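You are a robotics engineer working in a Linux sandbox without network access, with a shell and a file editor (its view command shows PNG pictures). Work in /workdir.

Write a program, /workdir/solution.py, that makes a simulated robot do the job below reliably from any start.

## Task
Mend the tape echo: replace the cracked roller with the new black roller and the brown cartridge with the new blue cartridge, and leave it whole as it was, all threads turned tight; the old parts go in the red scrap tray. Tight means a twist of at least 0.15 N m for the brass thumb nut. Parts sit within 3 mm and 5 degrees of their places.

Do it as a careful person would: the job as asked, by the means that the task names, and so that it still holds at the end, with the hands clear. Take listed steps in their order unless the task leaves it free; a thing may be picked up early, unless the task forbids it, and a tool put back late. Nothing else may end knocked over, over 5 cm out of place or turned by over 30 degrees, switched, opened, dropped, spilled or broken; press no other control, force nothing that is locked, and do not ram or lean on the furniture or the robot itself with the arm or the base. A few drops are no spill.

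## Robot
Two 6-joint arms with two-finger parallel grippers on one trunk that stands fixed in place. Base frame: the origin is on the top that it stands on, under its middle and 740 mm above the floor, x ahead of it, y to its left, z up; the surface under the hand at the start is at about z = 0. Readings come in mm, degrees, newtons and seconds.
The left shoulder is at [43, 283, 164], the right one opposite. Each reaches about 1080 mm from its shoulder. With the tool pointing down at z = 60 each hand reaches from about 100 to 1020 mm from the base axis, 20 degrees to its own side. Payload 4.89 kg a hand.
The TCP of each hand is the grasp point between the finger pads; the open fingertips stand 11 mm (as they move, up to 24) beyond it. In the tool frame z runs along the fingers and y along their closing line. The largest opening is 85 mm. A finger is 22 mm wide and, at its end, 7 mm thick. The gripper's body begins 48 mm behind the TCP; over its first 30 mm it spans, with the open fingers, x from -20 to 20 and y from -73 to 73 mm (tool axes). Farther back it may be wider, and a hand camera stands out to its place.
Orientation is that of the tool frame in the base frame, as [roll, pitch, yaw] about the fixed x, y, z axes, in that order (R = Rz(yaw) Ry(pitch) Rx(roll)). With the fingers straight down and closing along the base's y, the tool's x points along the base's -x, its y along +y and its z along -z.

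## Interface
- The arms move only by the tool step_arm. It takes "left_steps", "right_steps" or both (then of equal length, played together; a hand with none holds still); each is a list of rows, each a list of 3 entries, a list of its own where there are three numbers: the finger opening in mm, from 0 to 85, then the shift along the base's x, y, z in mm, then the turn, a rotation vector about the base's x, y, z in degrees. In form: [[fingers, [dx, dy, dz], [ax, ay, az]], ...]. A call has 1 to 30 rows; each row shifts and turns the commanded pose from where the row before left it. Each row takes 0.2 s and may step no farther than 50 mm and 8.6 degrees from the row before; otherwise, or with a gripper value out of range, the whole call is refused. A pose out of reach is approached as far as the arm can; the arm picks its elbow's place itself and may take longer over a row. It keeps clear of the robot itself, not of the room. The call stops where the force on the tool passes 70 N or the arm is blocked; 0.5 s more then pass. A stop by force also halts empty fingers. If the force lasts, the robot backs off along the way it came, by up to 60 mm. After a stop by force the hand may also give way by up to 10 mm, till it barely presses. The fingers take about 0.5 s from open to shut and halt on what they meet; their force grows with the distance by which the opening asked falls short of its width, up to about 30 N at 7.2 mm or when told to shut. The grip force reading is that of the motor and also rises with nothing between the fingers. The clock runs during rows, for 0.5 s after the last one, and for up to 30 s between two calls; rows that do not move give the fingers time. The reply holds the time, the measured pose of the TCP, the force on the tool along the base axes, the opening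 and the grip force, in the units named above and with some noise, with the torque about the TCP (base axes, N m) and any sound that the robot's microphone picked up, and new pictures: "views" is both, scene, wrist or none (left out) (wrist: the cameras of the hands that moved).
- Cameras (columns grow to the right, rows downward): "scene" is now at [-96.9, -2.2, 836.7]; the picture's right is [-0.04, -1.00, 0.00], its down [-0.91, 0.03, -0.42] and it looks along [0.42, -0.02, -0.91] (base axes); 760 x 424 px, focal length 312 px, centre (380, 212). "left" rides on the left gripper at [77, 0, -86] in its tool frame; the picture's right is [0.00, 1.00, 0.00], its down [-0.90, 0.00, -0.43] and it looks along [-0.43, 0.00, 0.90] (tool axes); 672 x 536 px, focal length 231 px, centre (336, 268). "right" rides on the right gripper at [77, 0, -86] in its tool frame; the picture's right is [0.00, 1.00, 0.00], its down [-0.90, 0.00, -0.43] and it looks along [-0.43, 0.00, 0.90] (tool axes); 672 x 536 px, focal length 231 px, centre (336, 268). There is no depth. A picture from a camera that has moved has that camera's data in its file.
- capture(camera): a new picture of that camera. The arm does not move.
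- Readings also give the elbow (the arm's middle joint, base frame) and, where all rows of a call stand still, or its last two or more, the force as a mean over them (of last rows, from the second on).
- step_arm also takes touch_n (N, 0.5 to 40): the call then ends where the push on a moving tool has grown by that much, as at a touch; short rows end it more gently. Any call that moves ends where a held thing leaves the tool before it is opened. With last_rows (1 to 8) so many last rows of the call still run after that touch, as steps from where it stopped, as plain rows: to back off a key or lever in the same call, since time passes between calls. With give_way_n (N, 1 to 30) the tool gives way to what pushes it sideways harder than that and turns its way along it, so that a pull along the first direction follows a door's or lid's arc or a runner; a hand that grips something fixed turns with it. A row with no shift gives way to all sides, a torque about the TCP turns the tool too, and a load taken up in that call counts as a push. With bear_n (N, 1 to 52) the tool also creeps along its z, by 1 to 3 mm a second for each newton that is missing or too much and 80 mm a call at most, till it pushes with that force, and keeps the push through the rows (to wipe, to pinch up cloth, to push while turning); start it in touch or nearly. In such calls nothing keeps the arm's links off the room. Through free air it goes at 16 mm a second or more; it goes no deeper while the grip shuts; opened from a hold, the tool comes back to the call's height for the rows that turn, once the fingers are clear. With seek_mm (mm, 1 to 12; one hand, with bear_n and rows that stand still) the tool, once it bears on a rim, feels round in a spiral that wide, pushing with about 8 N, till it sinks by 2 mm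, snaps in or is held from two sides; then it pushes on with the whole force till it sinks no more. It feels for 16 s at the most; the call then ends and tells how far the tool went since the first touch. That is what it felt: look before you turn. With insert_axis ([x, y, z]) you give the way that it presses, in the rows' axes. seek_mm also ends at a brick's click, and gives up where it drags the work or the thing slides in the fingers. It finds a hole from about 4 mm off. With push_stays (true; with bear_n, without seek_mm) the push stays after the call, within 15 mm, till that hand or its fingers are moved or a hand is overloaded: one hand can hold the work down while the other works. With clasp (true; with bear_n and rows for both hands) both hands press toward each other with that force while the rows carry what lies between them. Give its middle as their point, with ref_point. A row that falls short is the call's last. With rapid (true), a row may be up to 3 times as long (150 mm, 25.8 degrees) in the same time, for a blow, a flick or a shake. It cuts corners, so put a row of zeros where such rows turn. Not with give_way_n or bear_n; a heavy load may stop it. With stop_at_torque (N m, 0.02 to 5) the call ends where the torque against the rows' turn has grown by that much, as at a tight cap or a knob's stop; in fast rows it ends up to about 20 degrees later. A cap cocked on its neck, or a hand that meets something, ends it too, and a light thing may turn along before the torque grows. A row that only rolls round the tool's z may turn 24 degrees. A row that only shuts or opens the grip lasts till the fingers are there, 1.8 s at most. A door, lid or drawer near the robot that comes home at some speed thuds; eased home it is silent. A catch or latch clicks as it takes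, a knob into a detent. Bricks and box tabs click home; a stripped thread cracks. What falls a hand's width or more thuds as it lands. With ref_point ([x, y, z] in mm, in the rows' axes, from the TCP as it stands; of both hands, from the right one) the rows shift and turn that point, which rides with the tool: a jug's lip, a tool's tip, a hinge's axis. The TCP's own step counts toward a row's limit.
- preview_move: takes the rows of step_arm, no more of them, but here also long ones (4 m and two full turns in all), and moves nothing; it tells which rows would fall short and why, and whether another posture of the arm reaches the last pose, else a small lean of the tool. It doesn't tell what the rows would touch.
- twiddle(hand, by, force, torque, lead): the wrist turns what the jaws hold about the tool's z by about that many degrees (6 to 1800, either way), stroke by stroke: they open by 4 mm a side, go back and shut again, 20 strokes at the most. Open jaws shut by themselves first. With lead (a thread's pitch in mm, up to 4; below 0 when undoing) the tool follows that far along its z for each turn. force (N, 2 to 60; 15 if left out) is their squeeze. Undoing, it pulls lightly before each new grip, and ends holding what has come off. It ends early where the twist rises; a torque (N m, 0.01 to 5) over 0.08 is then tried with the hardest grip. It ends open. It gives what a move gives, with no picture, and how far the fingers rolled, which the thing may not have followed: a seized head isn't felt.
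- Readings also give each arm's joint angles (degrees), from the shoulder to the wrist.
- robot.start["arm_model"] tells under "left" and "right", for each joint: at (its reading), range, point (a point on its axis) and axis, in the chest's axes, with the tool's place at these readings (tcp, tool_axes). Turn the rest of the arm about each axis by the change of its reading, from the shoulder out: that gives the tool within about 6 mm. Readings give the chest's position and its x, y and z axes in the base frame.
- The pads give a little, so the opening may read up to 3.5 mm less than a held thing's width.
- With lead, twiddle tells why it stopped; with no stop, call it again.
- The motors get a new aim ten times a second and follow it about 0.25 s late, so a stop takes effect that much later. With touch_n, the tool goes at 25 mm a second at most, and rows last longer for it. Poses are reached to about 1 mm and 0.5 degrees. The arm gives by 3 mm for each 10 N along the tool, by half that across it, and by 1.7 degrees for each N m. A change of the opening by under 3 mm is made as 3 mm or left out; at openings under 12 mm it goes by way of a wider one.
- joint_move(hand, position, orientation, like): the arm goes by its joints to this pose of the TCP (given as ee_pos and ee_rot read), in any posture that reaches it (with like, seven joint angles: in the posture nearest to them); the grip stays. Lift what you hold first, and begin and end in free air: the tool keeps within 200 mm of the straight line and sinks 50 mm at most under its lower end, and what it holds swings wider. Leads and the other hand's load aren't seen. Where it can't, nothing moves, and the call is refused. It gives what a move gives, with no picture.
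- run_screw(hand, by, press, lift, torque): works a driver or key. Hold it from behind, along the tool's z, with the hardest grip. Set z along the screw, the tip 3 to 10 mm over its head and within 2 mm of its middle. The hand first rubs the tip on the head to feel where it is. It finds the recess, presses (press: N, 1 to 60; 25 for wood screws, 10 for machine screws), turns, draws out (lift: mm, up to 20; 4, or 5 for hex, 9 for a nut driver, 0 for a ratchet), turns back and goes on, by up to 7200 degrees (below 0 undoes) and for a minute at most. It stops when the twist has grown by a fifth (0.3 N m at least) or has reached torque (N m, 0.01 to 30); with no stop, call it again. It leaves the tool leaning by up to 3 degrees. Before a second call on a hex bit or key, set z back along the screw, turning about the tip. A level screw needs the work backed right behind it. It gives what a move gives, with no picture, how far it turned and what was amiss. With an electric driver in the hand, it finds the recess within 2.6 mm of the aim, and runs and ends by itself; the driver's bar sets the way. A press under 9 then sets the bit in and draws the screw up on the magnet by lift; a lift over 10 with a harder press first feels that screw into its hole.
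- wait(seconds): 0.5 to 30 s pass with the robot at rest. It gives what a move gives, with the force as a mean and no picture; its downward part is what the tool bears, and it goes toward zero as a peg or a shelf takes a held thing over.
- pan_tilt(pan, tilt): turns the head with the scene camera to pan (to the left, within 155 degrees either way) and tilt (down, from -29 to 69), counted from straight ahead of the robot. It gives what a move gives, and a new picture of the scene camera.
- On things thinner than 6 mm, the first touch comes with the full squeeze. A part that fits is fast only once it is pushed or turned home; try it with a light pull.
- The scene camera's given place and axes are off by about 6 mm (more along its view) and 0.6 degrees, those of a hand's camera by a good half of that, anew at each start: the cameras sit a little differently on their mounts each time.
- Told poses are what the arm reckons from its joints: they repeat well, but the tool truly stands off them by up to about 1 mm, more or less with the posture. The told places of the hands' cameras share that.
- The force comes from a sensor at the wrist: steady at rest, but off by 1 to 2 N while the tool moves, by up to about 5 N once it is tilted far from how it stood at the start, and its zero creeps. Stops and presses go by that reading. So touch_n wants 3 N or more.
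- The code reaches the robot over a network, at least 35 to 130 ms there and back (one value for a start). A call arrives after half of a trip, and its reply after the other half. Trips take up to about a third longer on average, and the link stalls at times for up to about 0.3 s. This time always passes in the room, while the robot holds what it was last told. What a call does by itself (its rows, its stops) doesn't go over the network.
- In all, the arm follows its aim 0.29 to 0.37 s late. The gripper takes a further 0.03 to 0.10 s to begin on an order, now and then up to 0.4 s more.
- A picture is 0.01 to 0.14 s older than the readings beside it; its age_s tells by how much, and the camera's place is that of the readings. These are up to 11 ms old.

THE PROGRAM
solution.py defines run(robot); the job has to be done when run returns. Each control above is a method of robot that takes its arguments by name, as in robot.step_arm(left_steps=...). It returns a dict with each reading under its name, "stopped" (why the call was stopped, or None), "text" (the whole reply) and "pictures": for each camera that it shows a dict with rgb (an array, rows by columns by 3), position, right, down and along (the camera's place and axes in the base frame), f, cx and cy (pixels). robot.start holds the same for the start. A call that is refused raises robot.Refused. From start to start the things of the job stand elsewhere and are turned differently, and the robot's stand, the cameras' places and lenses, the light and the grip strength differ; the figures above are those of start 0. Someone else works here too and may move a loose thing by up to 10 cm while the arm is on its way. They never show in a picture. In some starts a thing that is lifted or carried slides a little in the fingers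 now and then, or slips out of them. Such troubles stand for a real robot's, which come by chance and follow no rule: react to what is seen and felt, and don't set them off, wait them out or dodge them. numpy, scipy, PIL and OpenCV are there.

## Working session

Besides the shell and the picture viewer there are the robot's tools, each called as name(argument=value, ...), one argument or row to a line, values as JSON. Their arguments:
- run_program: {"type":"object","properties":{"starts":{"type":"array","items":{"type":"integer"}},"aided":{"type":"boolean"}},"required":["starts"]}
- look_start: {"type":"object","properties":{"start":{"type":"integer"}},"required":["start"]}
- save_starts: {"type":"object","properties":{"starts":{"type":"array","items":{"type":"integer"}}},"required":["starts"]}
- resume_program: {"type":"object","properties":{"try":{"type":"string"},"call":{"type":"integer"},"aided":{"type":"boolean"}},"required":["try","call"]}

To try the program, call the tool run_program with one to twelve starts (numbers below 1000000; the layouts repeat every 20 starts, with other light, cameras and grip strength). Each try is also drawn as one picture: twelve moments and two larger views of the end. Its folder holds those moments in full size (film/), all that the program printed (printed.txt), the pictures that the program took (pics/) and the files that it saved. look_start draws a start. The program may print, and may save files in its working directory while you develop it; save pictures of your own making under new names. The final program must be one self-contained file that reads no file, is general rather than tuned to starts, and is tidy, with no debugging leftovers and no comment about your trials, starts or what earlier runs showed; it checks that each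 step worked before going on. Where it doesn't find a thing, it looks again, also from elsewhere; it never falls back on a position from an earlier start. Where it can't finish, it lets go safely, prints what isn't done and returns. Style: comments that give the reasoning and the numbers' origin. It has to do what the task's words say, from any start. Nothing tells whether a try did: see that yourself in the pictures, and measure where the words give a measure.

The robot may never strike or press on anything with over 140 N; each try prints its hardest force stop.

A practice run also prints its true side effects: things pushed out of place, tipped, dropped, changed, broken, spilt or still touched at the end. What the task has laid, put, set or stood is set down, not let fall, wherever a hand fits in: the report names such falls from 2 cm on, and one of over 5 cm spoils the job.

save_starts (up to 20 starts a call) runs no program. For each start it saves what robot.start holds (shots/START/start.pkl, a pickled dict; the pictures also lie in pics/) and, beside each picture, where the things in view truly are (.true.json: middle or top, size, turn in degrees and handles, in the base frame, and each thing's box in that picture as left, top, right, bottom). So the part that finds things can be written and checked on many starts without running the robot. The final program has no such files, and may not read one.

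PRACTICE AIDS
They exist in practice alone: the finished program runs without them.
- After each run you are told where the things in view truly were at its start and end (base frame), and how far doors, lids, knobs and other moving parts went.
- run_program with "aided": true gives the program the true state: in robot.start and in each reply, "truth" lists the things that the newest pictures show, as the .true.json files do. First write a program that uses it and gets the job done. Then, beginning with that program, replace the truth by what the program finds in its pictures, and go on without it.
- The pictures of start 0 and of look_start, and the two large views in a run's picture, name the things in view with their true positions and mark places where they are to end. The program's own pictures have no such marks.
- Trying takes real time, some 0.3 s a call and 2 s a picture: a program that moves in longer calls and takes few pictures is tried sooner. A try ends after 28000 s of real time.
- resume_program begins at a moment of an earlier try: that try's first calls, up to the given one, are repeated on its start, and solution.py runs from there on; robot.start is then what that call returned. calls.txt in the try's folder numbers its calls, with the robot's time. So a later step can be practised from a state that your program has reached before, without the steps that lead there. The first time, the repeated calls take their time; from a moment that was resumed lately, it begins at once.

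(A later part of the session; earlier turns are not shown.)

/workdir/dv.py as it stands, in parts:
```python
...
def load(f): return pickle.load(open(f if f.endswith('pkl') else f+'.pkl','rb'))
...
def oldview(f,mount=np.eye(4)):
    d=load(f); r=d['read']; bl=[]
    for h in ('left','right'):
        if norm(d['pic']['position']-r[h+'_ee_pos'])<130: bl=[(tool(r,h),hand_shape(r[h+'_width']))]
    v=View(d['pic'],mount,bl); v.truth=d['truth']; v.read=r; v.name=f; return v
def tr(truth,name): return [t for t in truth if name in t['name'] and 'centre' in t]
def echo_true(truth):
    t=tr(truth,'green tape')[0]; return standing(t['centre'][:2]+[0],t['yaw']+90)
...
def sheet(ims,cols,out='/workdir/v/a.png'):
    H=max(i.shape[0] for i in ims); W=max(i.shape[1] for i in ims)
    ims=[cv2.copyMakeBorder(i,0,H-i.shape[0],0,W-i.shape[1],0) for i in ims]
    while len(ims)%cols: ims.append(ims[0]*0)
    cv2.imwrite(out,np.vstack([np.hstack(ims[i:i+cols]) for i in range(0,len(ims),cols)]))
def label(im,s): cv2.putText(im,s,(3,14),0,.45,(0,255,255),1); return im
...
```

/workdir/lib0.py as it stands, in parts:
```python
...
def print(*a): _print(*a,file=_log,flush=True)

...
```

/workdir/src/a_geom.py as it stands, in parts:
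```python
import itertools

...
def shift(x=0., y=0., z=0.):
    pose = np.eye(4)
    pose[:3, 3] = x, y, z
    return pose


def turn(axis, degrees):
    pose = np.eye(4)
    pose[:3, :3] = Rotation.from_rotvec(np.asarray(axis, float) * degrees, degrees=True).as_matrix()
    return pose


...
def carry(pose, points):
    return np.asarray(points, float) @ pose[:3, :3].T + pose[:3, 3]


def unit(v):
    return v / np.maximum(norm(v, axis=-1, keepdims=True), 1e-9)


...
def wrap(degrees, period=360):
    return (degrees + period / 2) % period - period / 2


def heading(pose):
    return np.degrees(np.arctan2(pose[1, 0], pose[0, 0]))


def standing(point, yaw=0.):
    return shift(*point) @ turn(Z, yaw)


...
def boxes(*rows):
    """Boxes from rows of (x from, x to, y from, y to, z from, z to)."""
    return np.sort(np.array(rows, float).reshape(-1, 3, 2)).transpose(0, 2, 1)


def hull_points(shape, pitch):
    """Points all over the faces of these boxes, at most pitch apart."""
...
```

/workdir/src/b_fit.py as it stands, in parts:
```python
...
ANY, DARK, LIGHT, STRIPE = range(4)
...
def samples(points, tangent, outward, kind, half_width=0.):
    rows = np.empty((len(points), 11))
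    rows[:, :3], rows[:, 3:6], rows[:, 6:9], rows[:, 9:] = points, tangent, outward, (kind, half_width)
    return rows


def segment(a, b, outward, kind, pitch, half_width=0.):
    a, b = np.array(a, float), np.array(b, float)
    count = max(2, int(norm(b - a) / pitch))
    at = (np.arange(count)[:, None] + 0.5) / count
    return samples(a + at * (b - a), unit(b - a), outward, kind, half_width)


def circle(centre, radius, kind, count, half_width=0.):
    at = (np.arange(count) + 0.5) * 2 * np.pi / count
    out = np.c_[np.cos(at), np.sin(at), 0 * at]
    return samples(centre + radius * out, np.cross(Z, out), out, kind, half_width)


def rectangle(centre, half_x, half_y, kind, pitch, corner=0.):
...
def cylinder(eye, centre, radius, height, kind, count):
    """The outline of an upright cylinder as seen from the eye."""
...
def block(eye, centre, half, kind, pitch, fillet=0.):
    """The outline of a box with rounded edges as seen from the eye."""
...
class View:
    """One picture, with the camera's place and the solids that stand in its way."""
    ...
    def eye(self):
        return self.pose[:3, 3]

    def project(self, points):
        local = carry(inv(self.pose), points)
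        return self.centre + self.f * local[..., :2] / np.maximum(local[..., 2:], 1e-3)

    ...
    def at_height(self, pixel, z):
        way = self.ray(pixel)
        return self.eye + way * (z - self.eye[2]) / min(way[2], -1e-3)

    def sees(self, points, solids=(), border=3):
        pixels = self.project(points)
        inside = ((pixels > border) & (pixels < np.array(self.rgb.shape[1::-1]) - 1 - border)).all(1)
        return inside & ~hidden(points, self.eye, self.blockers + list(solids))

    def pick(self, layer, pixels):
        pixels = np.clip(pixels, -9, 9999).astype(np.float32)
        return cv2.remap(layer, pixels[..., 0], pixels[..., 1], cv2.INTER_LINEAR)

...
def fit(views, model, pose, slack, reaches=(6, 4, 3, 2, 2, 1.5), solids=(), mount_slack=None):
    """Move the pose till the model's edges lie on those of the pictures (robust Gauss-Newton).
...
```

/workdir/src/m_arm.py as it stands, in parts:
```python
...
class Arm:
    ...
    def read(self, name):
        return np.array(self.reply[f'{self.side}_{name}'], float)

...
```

View /workdir/v/a.png

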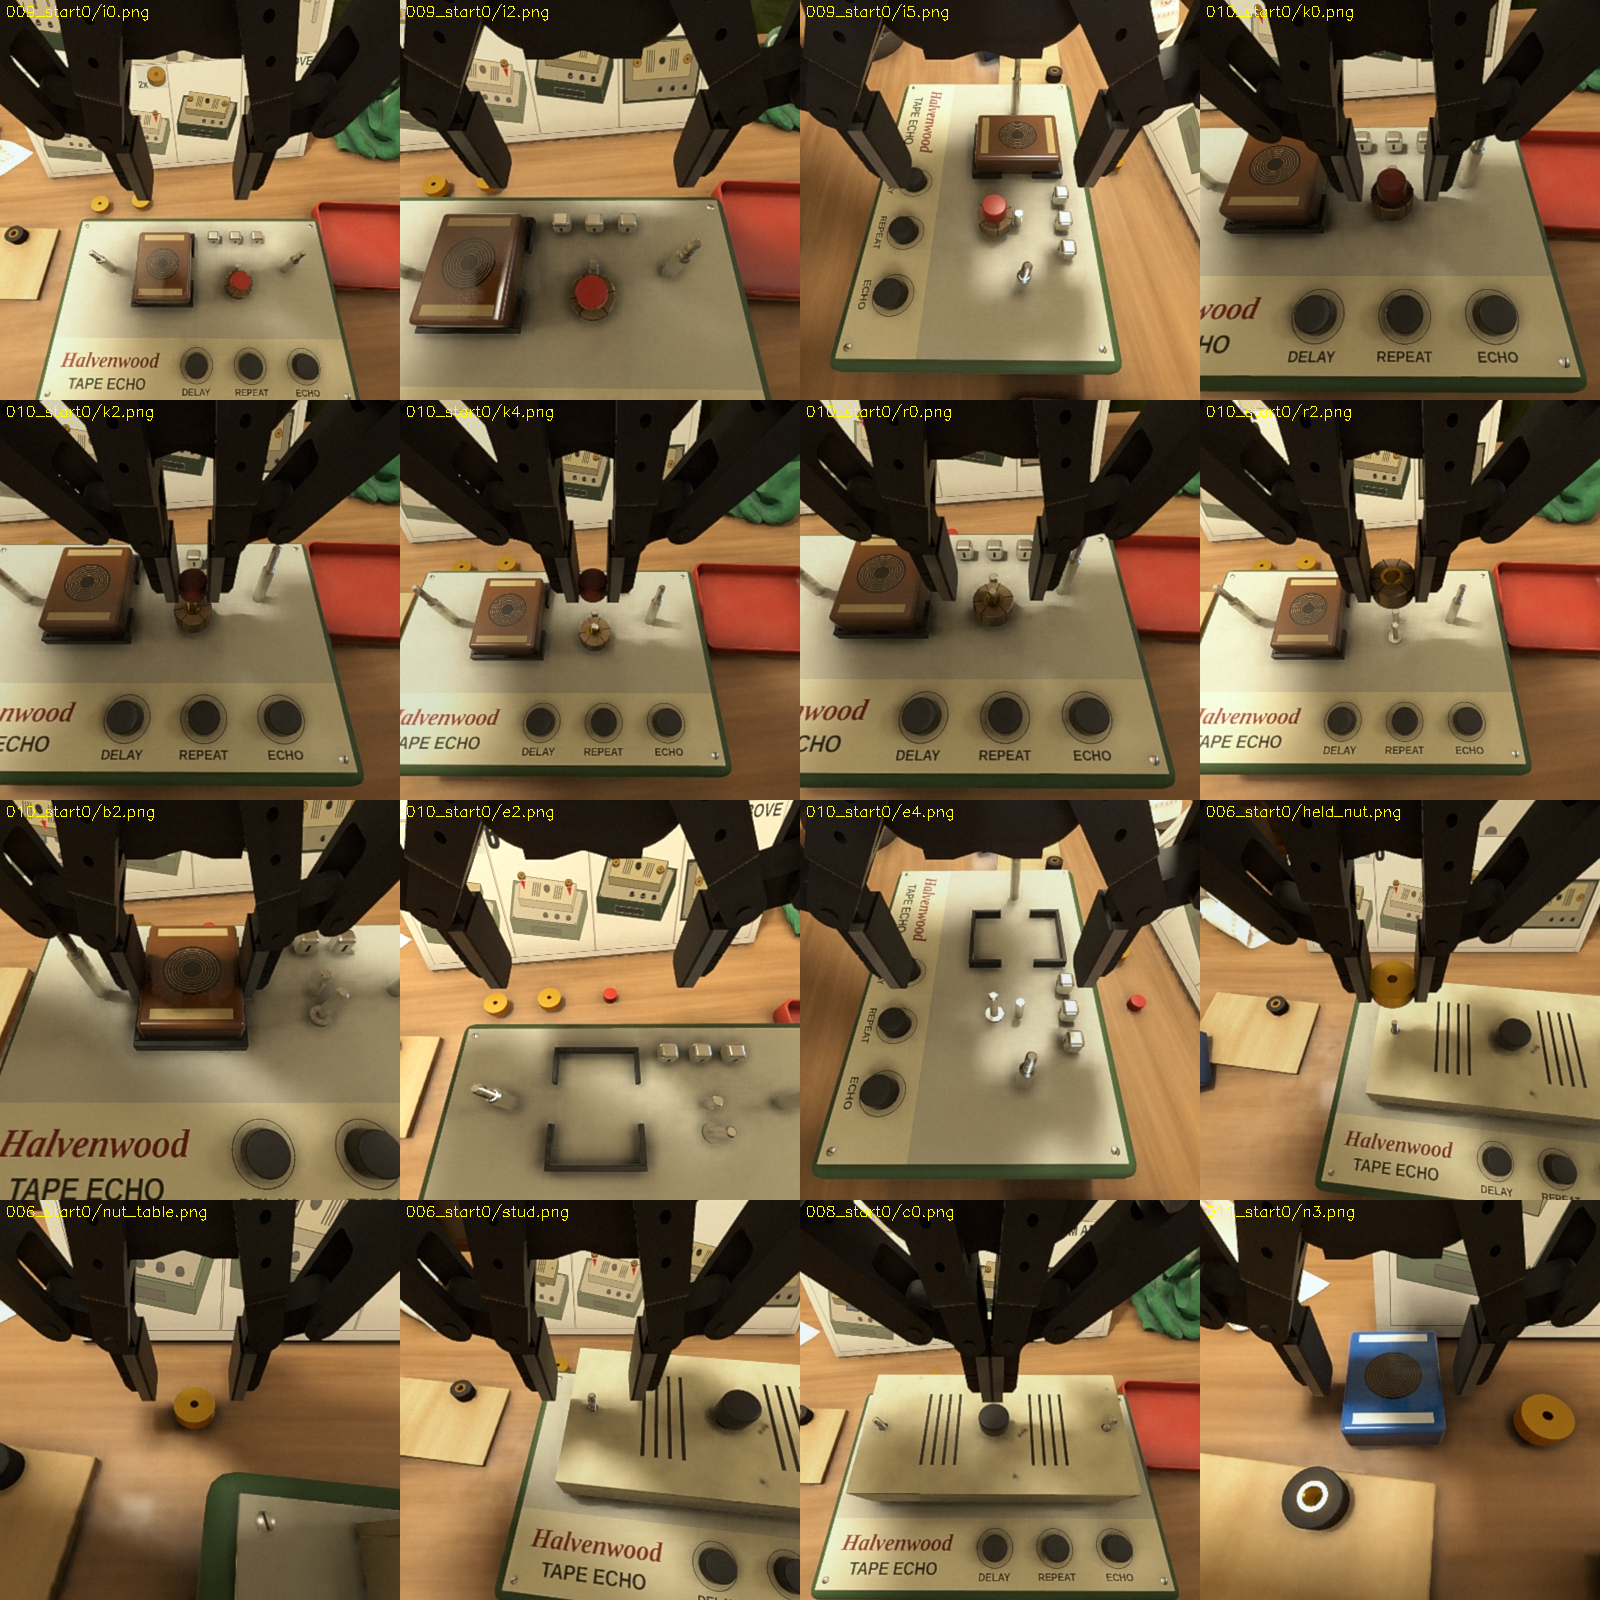

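```bash
cd /workdir && cat > t6.py <<'E'
from dv import *
M0=np.load('M0.npy')
def tint(rgb):
    g=np.log(rgb+6); return np.stack([g[...,0]-g[...,1],g[...,1]-g[...,2],g.mean(-1)],-1)
import collections
acc=collections.defaultdict(list)
sets={'0':sorted(glob.glob('runs/009_start0/*.pkl')+glob.glob('runs/010_start0/*.pkl')+glob.glob('runs/011_start0/*.pkl'))}
for s in (2,5,12,15): sets[str(s)]=[f for f in sorted(glob.glob('runs/019_start%d/*.pkl'%s)) if 'right' not in f and 'scene' not in f]
for s,fs in sets.items():
    vs=[oldview(f,M0 if s=='0' else np.eye(4)) for f in fs]
    # table reference
    g=np.array([[x,y,0] for x in range(150,500,10) for y in range(-500,600,10)]); T=[]
    for v in vs:
        if not tr(v.truth,'green tape'): continue
        ok=v.sees(g,[(echo_true(v.truth),boxes((-95,95,-140,140,0,120)))])
        if ok.any(): T.append(tint(v.pick(v.rgb,v.project(g[ok])[None])[0]))
    ref=np.median(np.vstack(T),0); print(s,'table',ref, np.percentile(np.vstack(T),[10,90],axis=0)-ref)
    out=collections.defaultdict(list)
    for v in vs:
        for t in v.truth:
            if 'centre' not in t or 'size' not in t or not any(k in t['name'] for k in ('nut','roller','cartridge','tray','board','cover')): continue
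            c=np.array(t['centre']); r=min(t['size'][:2])/2*.75
            P=c+np.array([[x,y,t['size'][2]*(.3 if 'cover' not in t['name'] else .17)*(-1 if 'tray' in t['name'] else 1)] for x in np.linspace(-r,r,9) for y in np.linspace(-r,r,9) if x*x+y*y<=r*r])
            ok=v.sees(P)
            if ok.all(): out[t['name']].append(tint(v.pick(v.rgb,v.project(P)[None])[0])-ref)
    for k,a in out.items(): print('   %-18s'%k,len(a),*np.percentile(np.vstack(a),[15,50,85],axis=0).T)
E
python3 t6.py
```

```text
0 table [0.3  0.47 4.87] [[-0.16 -0.13 -0.62]
 [ 0.39  0.07  0.24]]
   new black roller   35 [-0.17 -0.06  0.1 ] [-0.26  0.01  0.57] [-1.43 -0.6  -0.42]
   blue cartridge     15 [-0.57 -0.13 -0.04] [-0.75 -0.21 -0.08] [-1.11 -0.66 -0.28]
   brass thumb nut    39 [-0.25 -0.    0.06] [-0.25  0.68  0.86] [-0.53 -0.17  0.36]
   red scrap tray     33 [-0.04  0.49  0.61] [-0.17 -0.11  0.08] [-0.53 -0.3  -0.13]
   spares board       26 [-0.2  -0.18 -0.14] [-0.1  -0.08 -0.04] [0.3  0.4  0.45]
   cream head cover   1 [-0.22 -0.15 -0.14] [-0.18 -0.07 -0.01] [-0.94 -0.17  0.24]
   red roller cap     26 [0.26 0.65 0.79] [-0.19 -0.13 -0.06] [-1.55 -0.62 -0.19]
   cracked roller     33 [-0.09 -0.02  0.49] [-0.1  -0.02  0.31] [-1.2  -0.52  0.13]
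   brown cartridge    30 [-0.09 -0.04  0.12] [-0.15 -0.07  0.11] [-0.93 -0.54 -0.35]
2 table [0.34 0.5  4.98] [[-0.1  -0.1  -0.32]
 [ 0.05  0.06  0.2 ]]
   new black roller   17 [-0.18 -0.07  0.04] [-0.23  0.01  0.37] [-1.38 -0.97 -0.39]
   blue cartridge     14 [-0.75 -0.38 -0.02] [-0.82 -0.58 -0.04] [-0.83 -0.44  0.01]
   brass thumb nut    29 [-0.29  0.05  0.1 ] [-0.18  0.81  1.08] [-0.97 -0.46  0.36]
   spares board       14 [-0.21 -0.15 -0.1 ] [-0.07 -0.04 -0.  ] [0.23 0.29 0.34]
   cream head cover   15 [-0.21 -0.17 -0.13] [-0.17 -0.09 -0.02] [-0.82 -0.06  0.32]
   red scrap tray     1 [0.6  0.63 0.66] [-0.09 -0.08 -0.06] [-0.37 -0.33 -0.31]
5 table [0.32 0.45 4.97] [[-0.14 -0.11 -0.34]
 [ 0.07  0.07  0.21]]
   new black roller   11 [-0.12 -0.04  0.06] [-0.22 -0.01  0.42] [-1.13 -0.84 -0.58]
   spares board       13 [-0.21 -0.18 -0.14] [-0.1  -0.08 -0.04] [0.26 0.31 0.36]
   blue cartridge     11 [-0.64 -0.23 -0.06] [-0.79 -0.46 -0.1 ] [-0.72 -0.39 -0.08]
   cream head cover   15 [-0.25 -0.18 -0.15] [-0.2  -0.12 -0.04] [-0.54 -0.02  0.37]
   brass thumb nut    27 [-0.22  0.04  0.1 ] [-0.09  0.81  1.06] [-0.92 -0.44  0.23]
   red scrap tray     4 [-0.23  0.58  0.62] [-0.18 -0.11 -0.07] [-0.41 -0.33  0.31]Traceback (most recent call last):
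  File "/workdir/t6.py", line 17, in <module>
    ref=np.median(np.vstack(T),0); print(s,'table',ref, np.percentile(np.vstack(T),[10,90],axis=0)-ref)
                  ~~~~~~~~~^^^
    return _nx.concatenate(arrs, 0, dtype=dtype, casting=casting)
           ~~~~~~~~~~~~~~~^^^^^^^^^^^^^^^^^^^^^^^^^^^^^^^^^^^^^^^
ValueError: need at least one array to concatenate
```

```bash
cd /workdir && cat > src/c_models.py <<'E'


# ---------------------------------------------------------------------------------------------
# The tape echo. Its frame lies on the table under its middle: x to the back, y to the left.
# All measures (mm) were taken from calibrated pictures of the device and its parts.
# ---------------------------------------------------------------------------------------------

DECK = 80.
CONTROLS = [np.array([-54.9, y, DECK]) for y in (0, -45, -90)]
ECHO = boxes((-90, 90, -135, 135, 0, DECK), (-65, -45, -100, 10, DECK, 92),  # body, controls
             (25, 31, 82, 88, DECK, 130), (25, 31, -88, -82, DECK, 130),  # studs
             (9, 13, -40, -36, DECK, 105), (24, 30, -41, -35, DECK, 96),  # roller post, capstan
             (51, 63, -66, -10, DECK, 96),  # tape heads
             *[(28 + s * 34, 28 + s * 36.5, 3.6, 60.4, DECK, 88) for s in (1, -1)],  # cartridge brackets
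             *[(28 + s * 12, 28 + s * 34, y, y + 2.6, DECK, 88) for s in (1, -1) for y in (3.6, 57.8)])
TRAY_FLOOR = 4.
TRAY = boxes((-60, 60, -75, 75, 0, TRAY_FLOOR), *[(s * 56, s * 60, -75, 75, 0, 25) for s in (1, -1)],
             *[(-60, 60, s * 71, s * 75, 0, 25) for s in (1, -1)])
BOARD = boxes((-50, 50, -75, 75, 0, 8))
TABLE = (np.eye(4), boxes((-2000, 2000, -2000, 2000, -500, 0)))


def deck_edges(eye):
    """What is printed or fixed on the deck and shows with the cover on or off."""
    found = [rectangle(DECK * Z, 82, 126.8, LIGHT, 5, 4)]
    for place in CONTROLS:
        found += [circle(place, 13.3, STRIPE, 32, 0.3), cylinder(eye, place + 2.6 * Z, 9.25, 8, DARK, 24)]
    return np.vstack(found)


def tray_edges(eye):
    return block(eye, 12.5 * Z, (60, 75, 12.5), ANY, 6, 3)


def board_edges(eye):
    return rectangle(8 * Z, 50, 75, LIGHT, 6, 3)


def placed(model, pose):
    """A model's edges in the frame in which it has this pose."""
    def edges(eye):
        rows = model(carry(inv(pose), eye))
        rows[:, :9] = (rows[:, :9].reshape(-1, 3) @ pose[:3, :3].T).reshape(-1, 9)
        rows[:, :3] += pose[:3, 3]
        return rows
    return edges


def joined(*models):
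    return lambda eye: np.vstack([model(eye) for model in models])


# ---------------------------------------------------------------------------------------------
# The loose parts. A part's frame lies where the pads pinch it, with the echo's axes when seated.
# ---------------------------------------------------------------------------------------------

ORIGIN = np.zeros(3)


def nut_edges(eye):
    """A knurled wheel with a bore, and a hub underneath."""
    found = [cylinder(eye, ORIGIN, 12.9, 9.1, ANY, 40)]
    if eye[2] > 30:
        found.append(circle(4.55 * Z, 2.6, ANY, 10))
    if eye[2] < -30:
        found.append(circle(-8.15 * Z, 2.6, ANY, 10))
    return np.vstack(found)


def cap_edges(eye):
    found = [cylinder(eye, ORIGIN, 8, 10, ANY, 32)]
    if eye[2] < -30:
        found.append(circle(-5 * Z, 2.6, DARK, 12))
    return np.vstack(found)


def roller_edges(eye):
    """A tyre round a brass bush."""
    found = [cylinder(eye, ORIGIN, 12.3, 13, DARK, 40)]
    if abs(eye[2]) > 30:
        found.append(circle(6.5 * np.sign(eye[2]) * Z, 6.2, ANY, 16))
    return np.vstack(found)


def cartridge_edges(eye):
    """A rounded box with two labels and a reel on top."""
    found = [block(eye, ORIGIN, (33.2, 25.5, 10), ANY, 3, 4.6)]
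    if eye[2] > 30:
        found += [rectangle(np.array([x, 0, 10]), 2.8, 19.1, LIGHT, 4, 0.8) for x in (-25.7, 25.7)]
        found.append(circle(10 * Z, 15.4, DARK, 24))
    return np.vstack(found)


def cover_marks(eye):
    """The cover's mushroom knob and the eight slots in its lid."""
    found = [cylinder(eye, ORIGIN, 10.7, 9.8, DARK, 32)]
    for y in (-52, -44, -36, -28, 28, 36, 44, 52):
        found += [segment((-27, y, -11.5), (27, y, -11.5), Y, STRIPE, 4, 1.),
                  samples(np.array([[-29.9, y, -11.5], [29.9, y, -11.5]]), Y, [-X, X], DARK)]
    return np.vstack(found)


def cover_edges(eye):
    outline = block(eye, -29.4 * Z, (50, 100, 18), ANY, 8)
    return np.vstack([outline, cover_marks(eye)]) if eye[2] > 10 else outline


# A paint tells a part's pixels by their tint against the table's wood (see View.tint), and by
# their shade: how much darker they are than what lies round them.
def brass(red, yellow, light, shade):
    return (yellow > 0.45) & (red < 0.25)


def scarlet(red, yellow, light, shade):
    return (red > 0.35) & (yellow < 0.2)


def blue(red, yellow, light, shade):
    return (yellow < -0.42) & (red < -0.3)


def black(red, yellow, light, shade):
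    return (light < -0.75) & (shade > 0.45) & (red < 0.15)


def brown(red, yellow, light, shade):
    return (shade > 0.25) & (red > -0.15) & (red < 0.35)


def wood(red, yellow, light, shade):
    return (abs(red) < 0.13) & (abs(yellow) < 0.15) & (light > -0.9)


class Kind:
    """What all parts of one make have in common."""

    def __init__(self, edges, paint, shape, width, depth, is_round=True, two_sided=False):
        self.edges, self.paint, self.shape = edges, paint, boxes(*shape)
        self.width = width  # between the pads
        self.depth = depth  # how far below the part's origin the fingertips go
        self.is_round, self.two_sided = is_round, two_sided
        self.foot = -self.shape[:, 0, 2].min()
        self.points = hull_points(self.shape, 12)
        if is_round:
            flat = self.points[:, :2]
            flat[:] = unit(flat) * abs(flat).max(1, keepdims=True)


NUT = Kind(nut_edges, brass, [(-13, 13, -13, 13, -4.6, 4.6), (-6, 6, -6, 6, -8.15, 0)], 26, 5.8)
CAP = Kind(cap_edges, scarlet, [(-8, 8, -8, 8, -5, 5.5)], 16, 3.8)
ROLLERS = [Kind(roller_edges, paint, [(-12.3, 12.3, -12.3, 12.3, -6.5, 6.5)], 24, 4.8, two_sided=True)
           for paint in (brown, black)]
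CARTRIDGES = [Kind(cartridge_edges, paint, [(-33, 33, -25, 25, -10, 10)], 50, 3, is_round=False)
              for paint in (brown, blue)]
COVER = Kind(cover_edges, black, [(-10.7, 10.7, -10.7, 10.7, -5, 5), (-50, 50, -100, 100, -47.4, -11.4)],
             21, 8.5, is_round=False)


class Part:
    """One loose part: its place on the echo, and where it was last seen (None if unknown)."""

    def __init__(self, name, kind, seat):
        self.name, self.kind, self.seat, self.pose = name, kind, shift(*seat), None
E
python3 - <<'E'
import re
p='/workdir/src/b_fit.py'; s=open(p).read()
s=s.replace('''    def project(self, points):
''','''    @functools.cached_property
    def tint(self):
        """Logarithms of red over green, of green over blue, and of the brightness, and the shade.

        A camera's gain and colour cast only add a constant to these.
        """
        level = np.log(self.rgb + 6)
        light = level.mean(2)
        around = cv2.medianBlur((light * 40).astype(np.uint8), 71) / np.float32(40)
        return np.dstack([-np.diff(level, axis=2), light, around - light])

    def project(self, points):
''',1)
open(p,'w').write(s)
p='/workdir/src/a_geom.py'; s=open(p).read()
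s=s.replace('import itertools','import functools\nimport itertools',1)
open(p,'w').write(s)
E
cat > src/f_bench.py <<'E'


# ---------------------------------------------------------------------------------------------
# The bench: what stands where on the table
# ---------------------------------------------------------------------------------------------

CELL = 4.  # mm; the maps cover all that the working arm can reach in front of the robot
CELLS = np.stack(np.meshgrid(np.arange(0, 900, CELL), np.arange(-700, 800, CELL), [0.], indexing='ij'), -1)[:, :, 0]


def cell_of(points):
    index = np.round((np.asarray(points)[..., :2] - CELLS[0, 0, :2]) / CELL).astype(int)
    return tuple(np.moveaxis(np.clip(index, 0, np.array(CELLS.shape[:2]) - 1), -1, 0))


def disc(radius):
    size = 2 * int(np.ceil(radius / CELL)) + 1
    return cv2.getStructuringElement(cv2.MORPH_ELLIPSE, (size, size))


def seen_from_above(view, layer, z, solids=()):
    """A layer of a picture laid out on the map at height z, and the cells that are in view."""
    points = CELLS + z * Z
    return view.pick(layer, view.project(points)), view.sees(points.reshape(-1, 3), solids).reshape(CELLS.shape[:2])


def best_rectangle(score, half_x, half_y):
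    """The pose on the map of the rectangle that scores highest against the band round it."""
    best = -np.inf, None
    reach = np.arange(-30, 31) * CELL
    offsets = np.stack(np.meshgrid(reach, reach, [0.], indexing='ij'), -1)[:, :, 0]
    for yaw in range(-90, 90, 6):
        out = (abs(carry(turn(Z, -yaw), offsets)[..., :2]) - (half_x, half_y)).max(2)
        inside, band = (out < 0) & (out > -20), (out > 2) & (out < 18)
        fits = cv2.filter2D(score, -1, inside / inside.sum() - band / band.sum())
        cell = np.unravel_index(fits.argmax(), fits.shape)
        best = max(best, (fits[cell], standing(CELLS[cell], yaw)), key=lambda pair: pair[0])
    return best


class Bench:
    FLAT = [6, 6, 0.01, 0.01, 0.01, 5]  # slack of a thing that stands on the table

    def __init__(self):
        self.echo = self.tray = self.board = None
        self.nuts = [Part(f'{side} thumb nut', NUT, (28, y, 124.15)) for side, y in (('left', 85), ('right', -85))]
        self.cover, self.cap = Part('cover', COVER, (28, 0, 127.4)), Part('red cap', CAP, (11, -38, 102))
        self.rollers = [Part(name, kind, (11, -38, 89.5))
                        for name, kind in zip(('cracked roller', 'new roller'), ROLLERS)]
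        self.cartridges = [Part(name, kind, (28, 32, 90))
                           for name, kind in zip(('brown cartridge', 'blue cartridge'), CARTRIDGES)]
        self.parts = [*self.nuts, self.cover, self.cap, *self.rollers, *self.cartridges]
        self.wood = np.zeros(4)  # the table's tint
        self.bare = np.zeros(CELLS.shape[:2], bool)  # where the table is known to be empty
        self.clutter = np.full(CELLS.shape[:2], 280, np.float32)  # how high unknown things may stand

    def seat(self, part):
        return self.echo @ part.seat

    def solids(self, but=None):
        fixed = [(self.echo, ECHO), (self.tray, TRAY), (self.board, BOARD)]
        loose = [(part.pose, part.kind.shape) for part in self.parts if part is not but]
        return [solid for solid in fixed + loose if solid[0] is not None]

    def heights(self, but=None, clutter=True):
        """A map of the highest thing over each cell."""
        corners = [carry(pose, list(itertools.product(*box.T))) for pose, shape in self.solids(but) for box in shape]
        heights = np.zeros_like(self.clutter)
        for box in sorted(corners, key=lambda box: box[:, 2].max()):
            cv2.fillConvexPoly(heights, cv2.convexHull(np.c_[cell_of(box)[::-1]].astype(np.int32)), box[:, 2].max())
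        return np.maximum(heights, self.clutter) if clutter else heights

    def painted(self, view, paint):
        return paint(*np.moveaxis(view.tint - self.wood, 2, 0)).astype(np.float32)

    def spots(self, view, kind):
        """The middles of the patches in a picture that have the paint and about the size of a kind."""
        mask = cv2.morphologyEx(self.painted(view, kind.paint).astype(np.uint8), cv2.MORPH_CLOSE, np.ones((3, 3)))
        _, _, stats, middles = cv2.connectedComponentsWithStats(mask)
        found = []
        for area, middle in zip(stats[1:, cv2.CC_STAT_AREA], middles[1:]):
            depth = carry(inv(view.pose), view.at_height(middle, 10))[2]
            if area > 5 and 0.12 < area * (depth / view.f / kind.width) ** 2 < 6:
                found.append(middle)
        return found

    def read_wood(self, view):
        """Bare wood makes up most of what lies within easy reach."""
        tint, seen = seen_from_above(view, view.tint, 0)
        near = (abs(CELLS[..., 0] - 300) < 150) & (abs(CELLS[..., 1]) < 550)
        self.wood = np.median(tint[seen & near], axis=0) * (1, 1, 1, 0)

    def find_echo(self, views):
        """Two brass spots as far apart as the studs suggest a pose; the edges decide."""
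        best = 0.3, None
        left, right = (nut.seat[:3, 3] for nut in self.nuts)
        for view in views:
            spots = [view.at_height(spot, left[2]) for spot in self.spots(view, NUT)]
            for a, b in itertools.permutations(spots, 2):
                if abs(norm(a - b) - norm(left - right)) < 12:
                    yaw = np.degrees(np.arctan2(*(a - b)[1::-1])) - 90
                    guess = standing((a + b) / 2, yaw) @ shift(*-(left + right) / 2)
                    pose, found = self.fit_closed_echo([view], guess, self.FLAT, (5, 4, 3, 2, 2))
                    best = max(best, (found, pose), key=lambda pair: pair[0])
        self.echo = best[1]
        return self.echo is not None

    def fit_closed_echo(self, views, guess, slack, reaches, mount_slack=None):
        model = joined(deck_edges, placed(cover_marks, self.cover.seat))
        lid = [(guess @ self.cover.seat, COVER.shape[1:])]
        return fit(views, model, guess, slack, reaches, lid, mount_slack)

    def from_above(self, views, layer_of, z):
        """A layer of these pictures on the map at height z: the mean of those that see each cell."""
        layers, seen = zip(*[seen_from_above(view, layer_of(view), z, self.solids()) for view in views])
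        return (np.sum(np.multiply(layers, seen), 0) / np.maximum(np.sum(seen, 0), 1)).astype(np.float32)

    def find_tray(self, views):
        self.tray = None
        fits, guess = best_rectangle(self.from_above(views, lambda view: self.painted(view, scarlet), 20), 60, 75)
        if fits > 0.4:
            self.tray = fit(views, tray_edges, guess, self.FLAT, (4, 3, 2, 2), self.solids())[0]
        return self.tray is not None

    def find_board(self, views):
        """The board is wood too, but paler and less red than the table."""
        def pale(red, yellow, light, shade):
            return (red < -0.09) & (red > -0.3) & (yellow > -0.13) & (light > 0)

        self.board = None
        fits, guess = best_rectangle(self.from_above(views, lambda view: self.painted(view, pale), 8), 50, 75)
        if fits > 0.25:
            self.board = fit(views, board_edges, guess, self.FLAT, (4, 3, 2, 2), self.solids())[0]

    def map_table(self, views):
        """Mark the bare table, and how high the rest may stand.

        Glare and shadows move with the camera, so one picture with wood in it clears a cell.
        Whatever else is there (a leaflet, a cloth) may rise as steeply as the leaflet does, 70
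        degrees, from its near edge to the leaflet's height.
        """
        bare, seen = np.zeros((2, *CELLS.shape[:2]), bool)
        for view in views:
            is_wood, in_view = seen_from_above(view, self.painted(view, wood), 0, self.solids())
            bare, seen = bare | (in_view & (is_wood > 0.5)), seen | in_view
        self.bare = bare
        known = cv2.dilate((self.heights(clutter=False) > 0).astype(np.uint8), disc(14)) > 0
        strange = seen & ~bare & ~known & (CELLS[..., 0] > 200)
        strange = cv2.morphologyEx(strange.astype(np.uint8), cv2.MORPH_OPEN, disc(8))
        strange = cv2.morphologyEx(strange, cv2.MORPH_CLOSE, disc(24))
        self.clutter = np.zeros_like(self.clutter)
        for row in range(1, len(strange)):
            self.clutter[row] = np.minimum(self.clutter[row - 1] + 2.75 * CELL, 280) * strange[row]
E
cat > t7.py <<'E'
from dv import *
import time
ims=[]
for d in sorted(glob.glob('runs/019_start*')+glob.glob('runs/021_start*')):
    vs=[oldview(f) for f in sorted(glob.glob(d+'/s_left?.pkl'))]; b=Bench(); t=time.time()
    b.read_wood(vs[0]); ok=b.find_echo(vs); T=sum([v.truth for v in vs],[])
    if not ok: print(d,'no echo'); continue
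    for p in (b.cover,*b.nuts): p.pose=b.seat(p)
    b.find_tray(vs); b.find_board(vs); b.map_table(vs)
    def err(P,n):
        if P is None or not tr(T,n): return None
        t=tr(T,n)[0]; return np.r_[P[:2,3]-t['centre'][:2],wrap(heading(P)-t['yaw']-90,180)].round(0)
    print(d,b.wood,err(b.echo,'green tape'),err(b.tray,'red scrap'),err(b.board,'board'),round(time.time()-t,1))
    H=b.heights(); im=np.dstack([np.clip(H,0,255),b.bare*120,np.clip(b.heights(clutter=False)*8,0,255)]).astype('u1')
    ims.append(label(im[::-1,::-1].copy(),d[5:]))
sheet(ims,4)
E
python3 t7.py
```

```text
Traceback (most recent call last):
  File "/workdir/t7.py", line 6, in <module>
    b.read_wood(vs[0]); ok=b.find_echo(vs); T=sum([v.truth for v in vs],[])
                ~~^^^
IndexError: list index out of range
```

View /workdir/v/a.png

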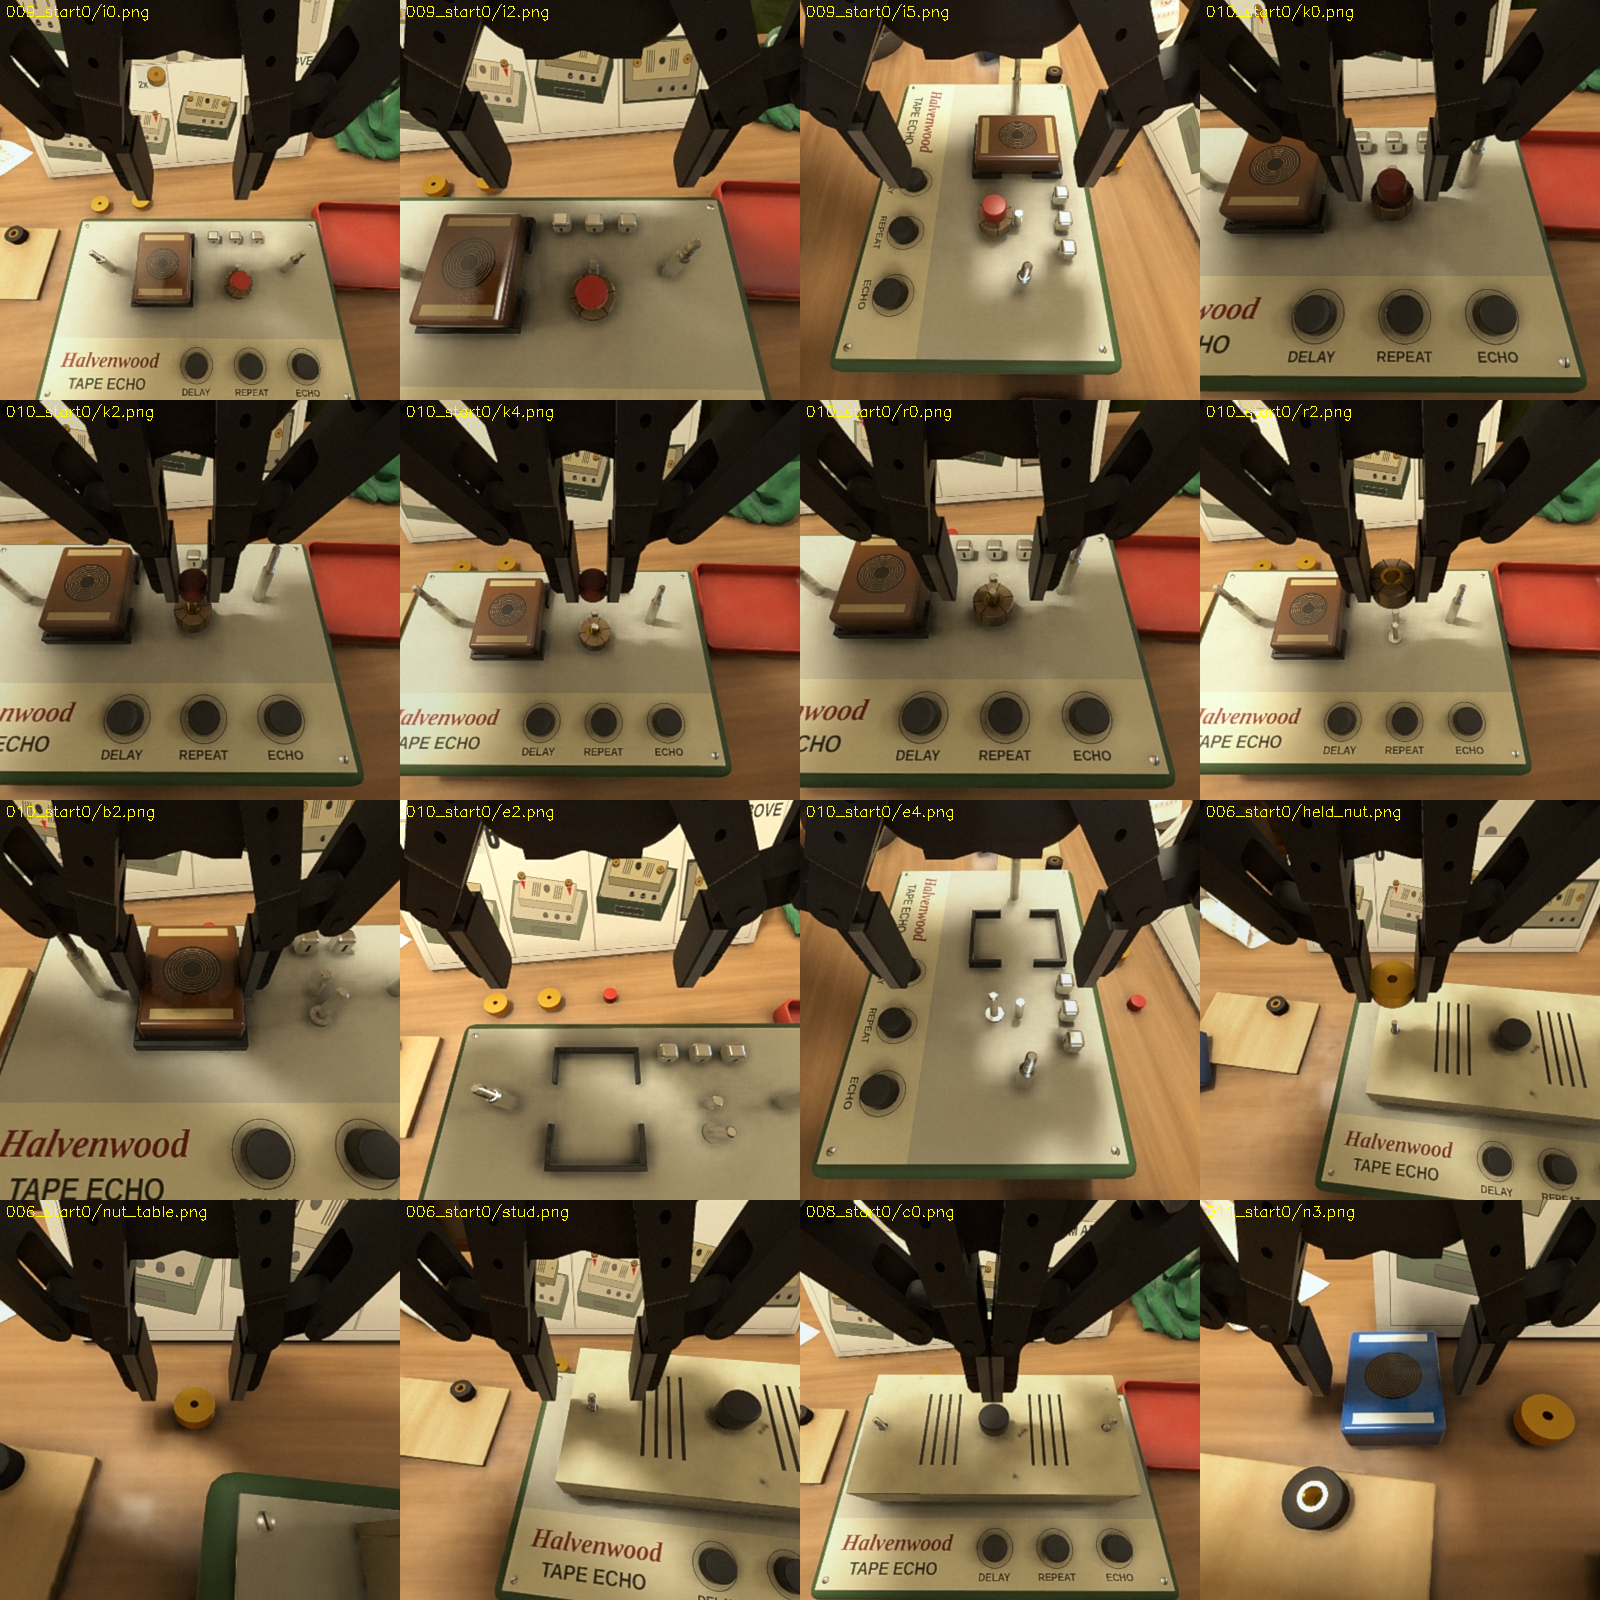

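```bash
cd /workdir && sed -i 's/b=Bench(); t=time.time()/b=Bench(); t=time.time()\n    if not vs: continue/' t7.py && python3 t7.py; head -5 runs/021_start27/calls.txt; ls runs/021_start27/pics | head -6; cat runs/021_start27/pics/000_left.json | head -30
```

```text
runs/019_start15 [ 0.34  0.46  4.92 -0.  ] [-3.  5.  0.] None [-1.  5. -1.] 21.2
runs/019_start2 [ 0.34  0.5   4.95 -0.  ] [ 2. -2.  0.] None [ 3. -1.  0.] 6.1
runs/019_start5 [ 0.31  0.42  5.01 -0.  ] [-2. -6.  0.] None [ 0. -3.  0.] 9.0
runs/021_start22 [ 0.33  0.43  4.85 -0.  ] [-10.   1.   0.] None None 15.1
runs/021_start25 [ 0.4   0.49  4.87 -0.  ] [-4. -3.  0.] None None 3.8
runs/021_start27 [ 0.3   0.46  5.05 -0.  ] [ 4. -6.  0.] None None 2.9
runs/021_start28 [ 0.32  0.45  4.9  -0.  ] [ 2. -2.  0.] None None 4.1
runs/021_start29 [ 0.28  0.43  4.92 -0.  ] [6. 8. 0.] None None 4.1
runs/021_start39 [ 0.35  0.47  4.71 -0.  ] [-0.  2.  0.] None None 6.3
runs/021_start42 [ 0.37  0.49  4.8  -0.  ] [-1.  3.  0.] None None 8.4
runs/021_start45 [ 0.39  0.52  4.76 -0.  ] [ 2. -8.  0.] None None 7.4
1 1.1 s step_arm
2 3.2 s step_arm
3 4.2 s step_arm
4 6.5 s step_arm
5 6.5 s capture
000_left.json
000_left.png
000_right.json
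000_right.png
000_scene.json
000_scene.png
{"position": [479.7, 66.5, 471.3], "right": [-0.0003, 1.0, -0.002], "down": [0.9026, 0.0011, 0.4305], "along": [0.4305, -0.0016, -0.9026], "f": 231.0, "cx": 336.0, "cy": 268.0, "age_s": 0.021}
```

View /workdir/v/a.png

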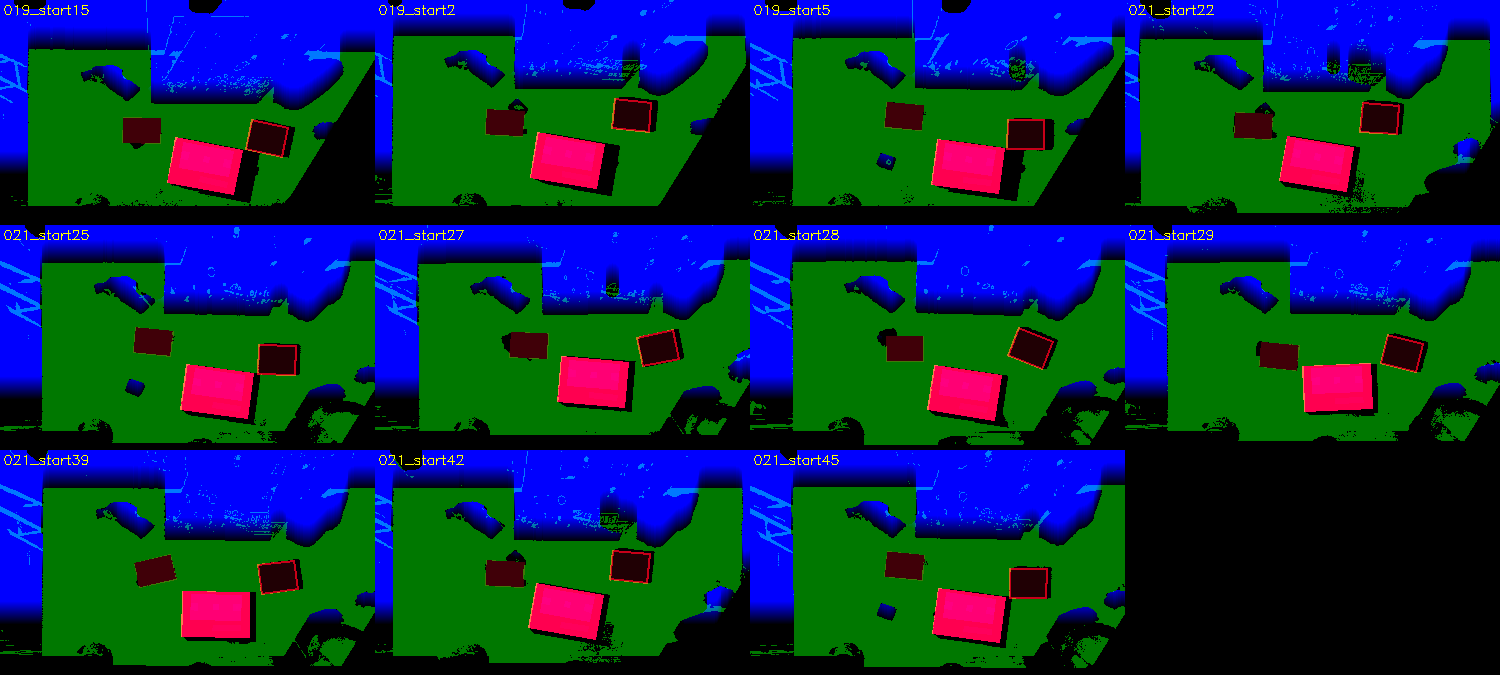

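```bash
cd /workdir && grep -h -n "seek_mm\|\.tw(\|stop_at_torque" e[6-9].py e1[0-2].py | cut -c1-260 | head -20; grep -h -A1 "seek\|twiddle" runs/011_start0/log.txt runs/018_start0/log.txt | cut -c1-330 | head -24
```

```text
16:        b.step(L,[[0,[0,0,0],[0,0,0]]]*3,bear_n=6,seek_mm=4); b.show(L,'seek')
21:    b.step(L,[[0,[0,0,0],[0,0,0]]]*3,bear_n=8,seek_mm=4); b.show(L,'seek'); b.snap(L,'n13'); b.pt('cap','green tape')
28:    b.step(L,[[0,[0,0,0],[0,0,0]]]*3,bear_n=6,seek_mm=4); b.show(L,'seek'); b.snap(L,'u2'); b.pt('nut')
31:        b.hand(L,0); b.roll(L,-240,-.6,stop_at_torque=0.1); st=b.last['stopped']; b.snap(L,'u4%d'%i); b.pt('nut','green tape')
36:    b.tw(L,by=360,force=30,torque=0.25,lead=0.8); b.snap(L,'u5'); b.pt('nut','green tape')
40:    b.step(L,[[0,[0,0,0],[0,0,0]]]*3,bear_n=6,seek_mm=4); b.show(L,'seek'); b.snap(L,'nut4'); b.pt('nut')
43:        b.step(L,[[0,[0,0,0],[0,0,0]]]+[[0,[0,0,-.05],[0,0,-320/14]]]*14,stop_at_torque=0.1); b.show(L,'in'); st=b.last['stopped']
42:        b.tw(L,by=200,force=30,torque=tq,lead=0.8); b.snap(L,'x'); b.pt('nut'); b.go(L,n,down(psi),g=36)
seek left t 693.4 [265.1, -20.7, 108.8] [-179.7, 0.1, 173.9] F [0.7, -1.0, 0.8] T [0.18, 0.11, 0.01] w 24.4 30.0 stop stopped in row 3 (left hand): it sank and bears again, or is held from two sides; the commanded pose
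     >> ['the left tool went since the first touch: [-1.8, -0.3, -21.2]']
--
seek left t 725.3 [266.3, -20.5, 124.3] [-179.4, 0.2, 173.9] F [0.4, -1.0, 1.7] T [0.21, 0.12, 0.01] w 16.0 29.7 stop stopped in row 3 (left hand): it sank and bears again, or is held from two sides; the commanded pose
     >> ['the left tool went since the first touch: [0.3, -0.7, -5.1]']
```

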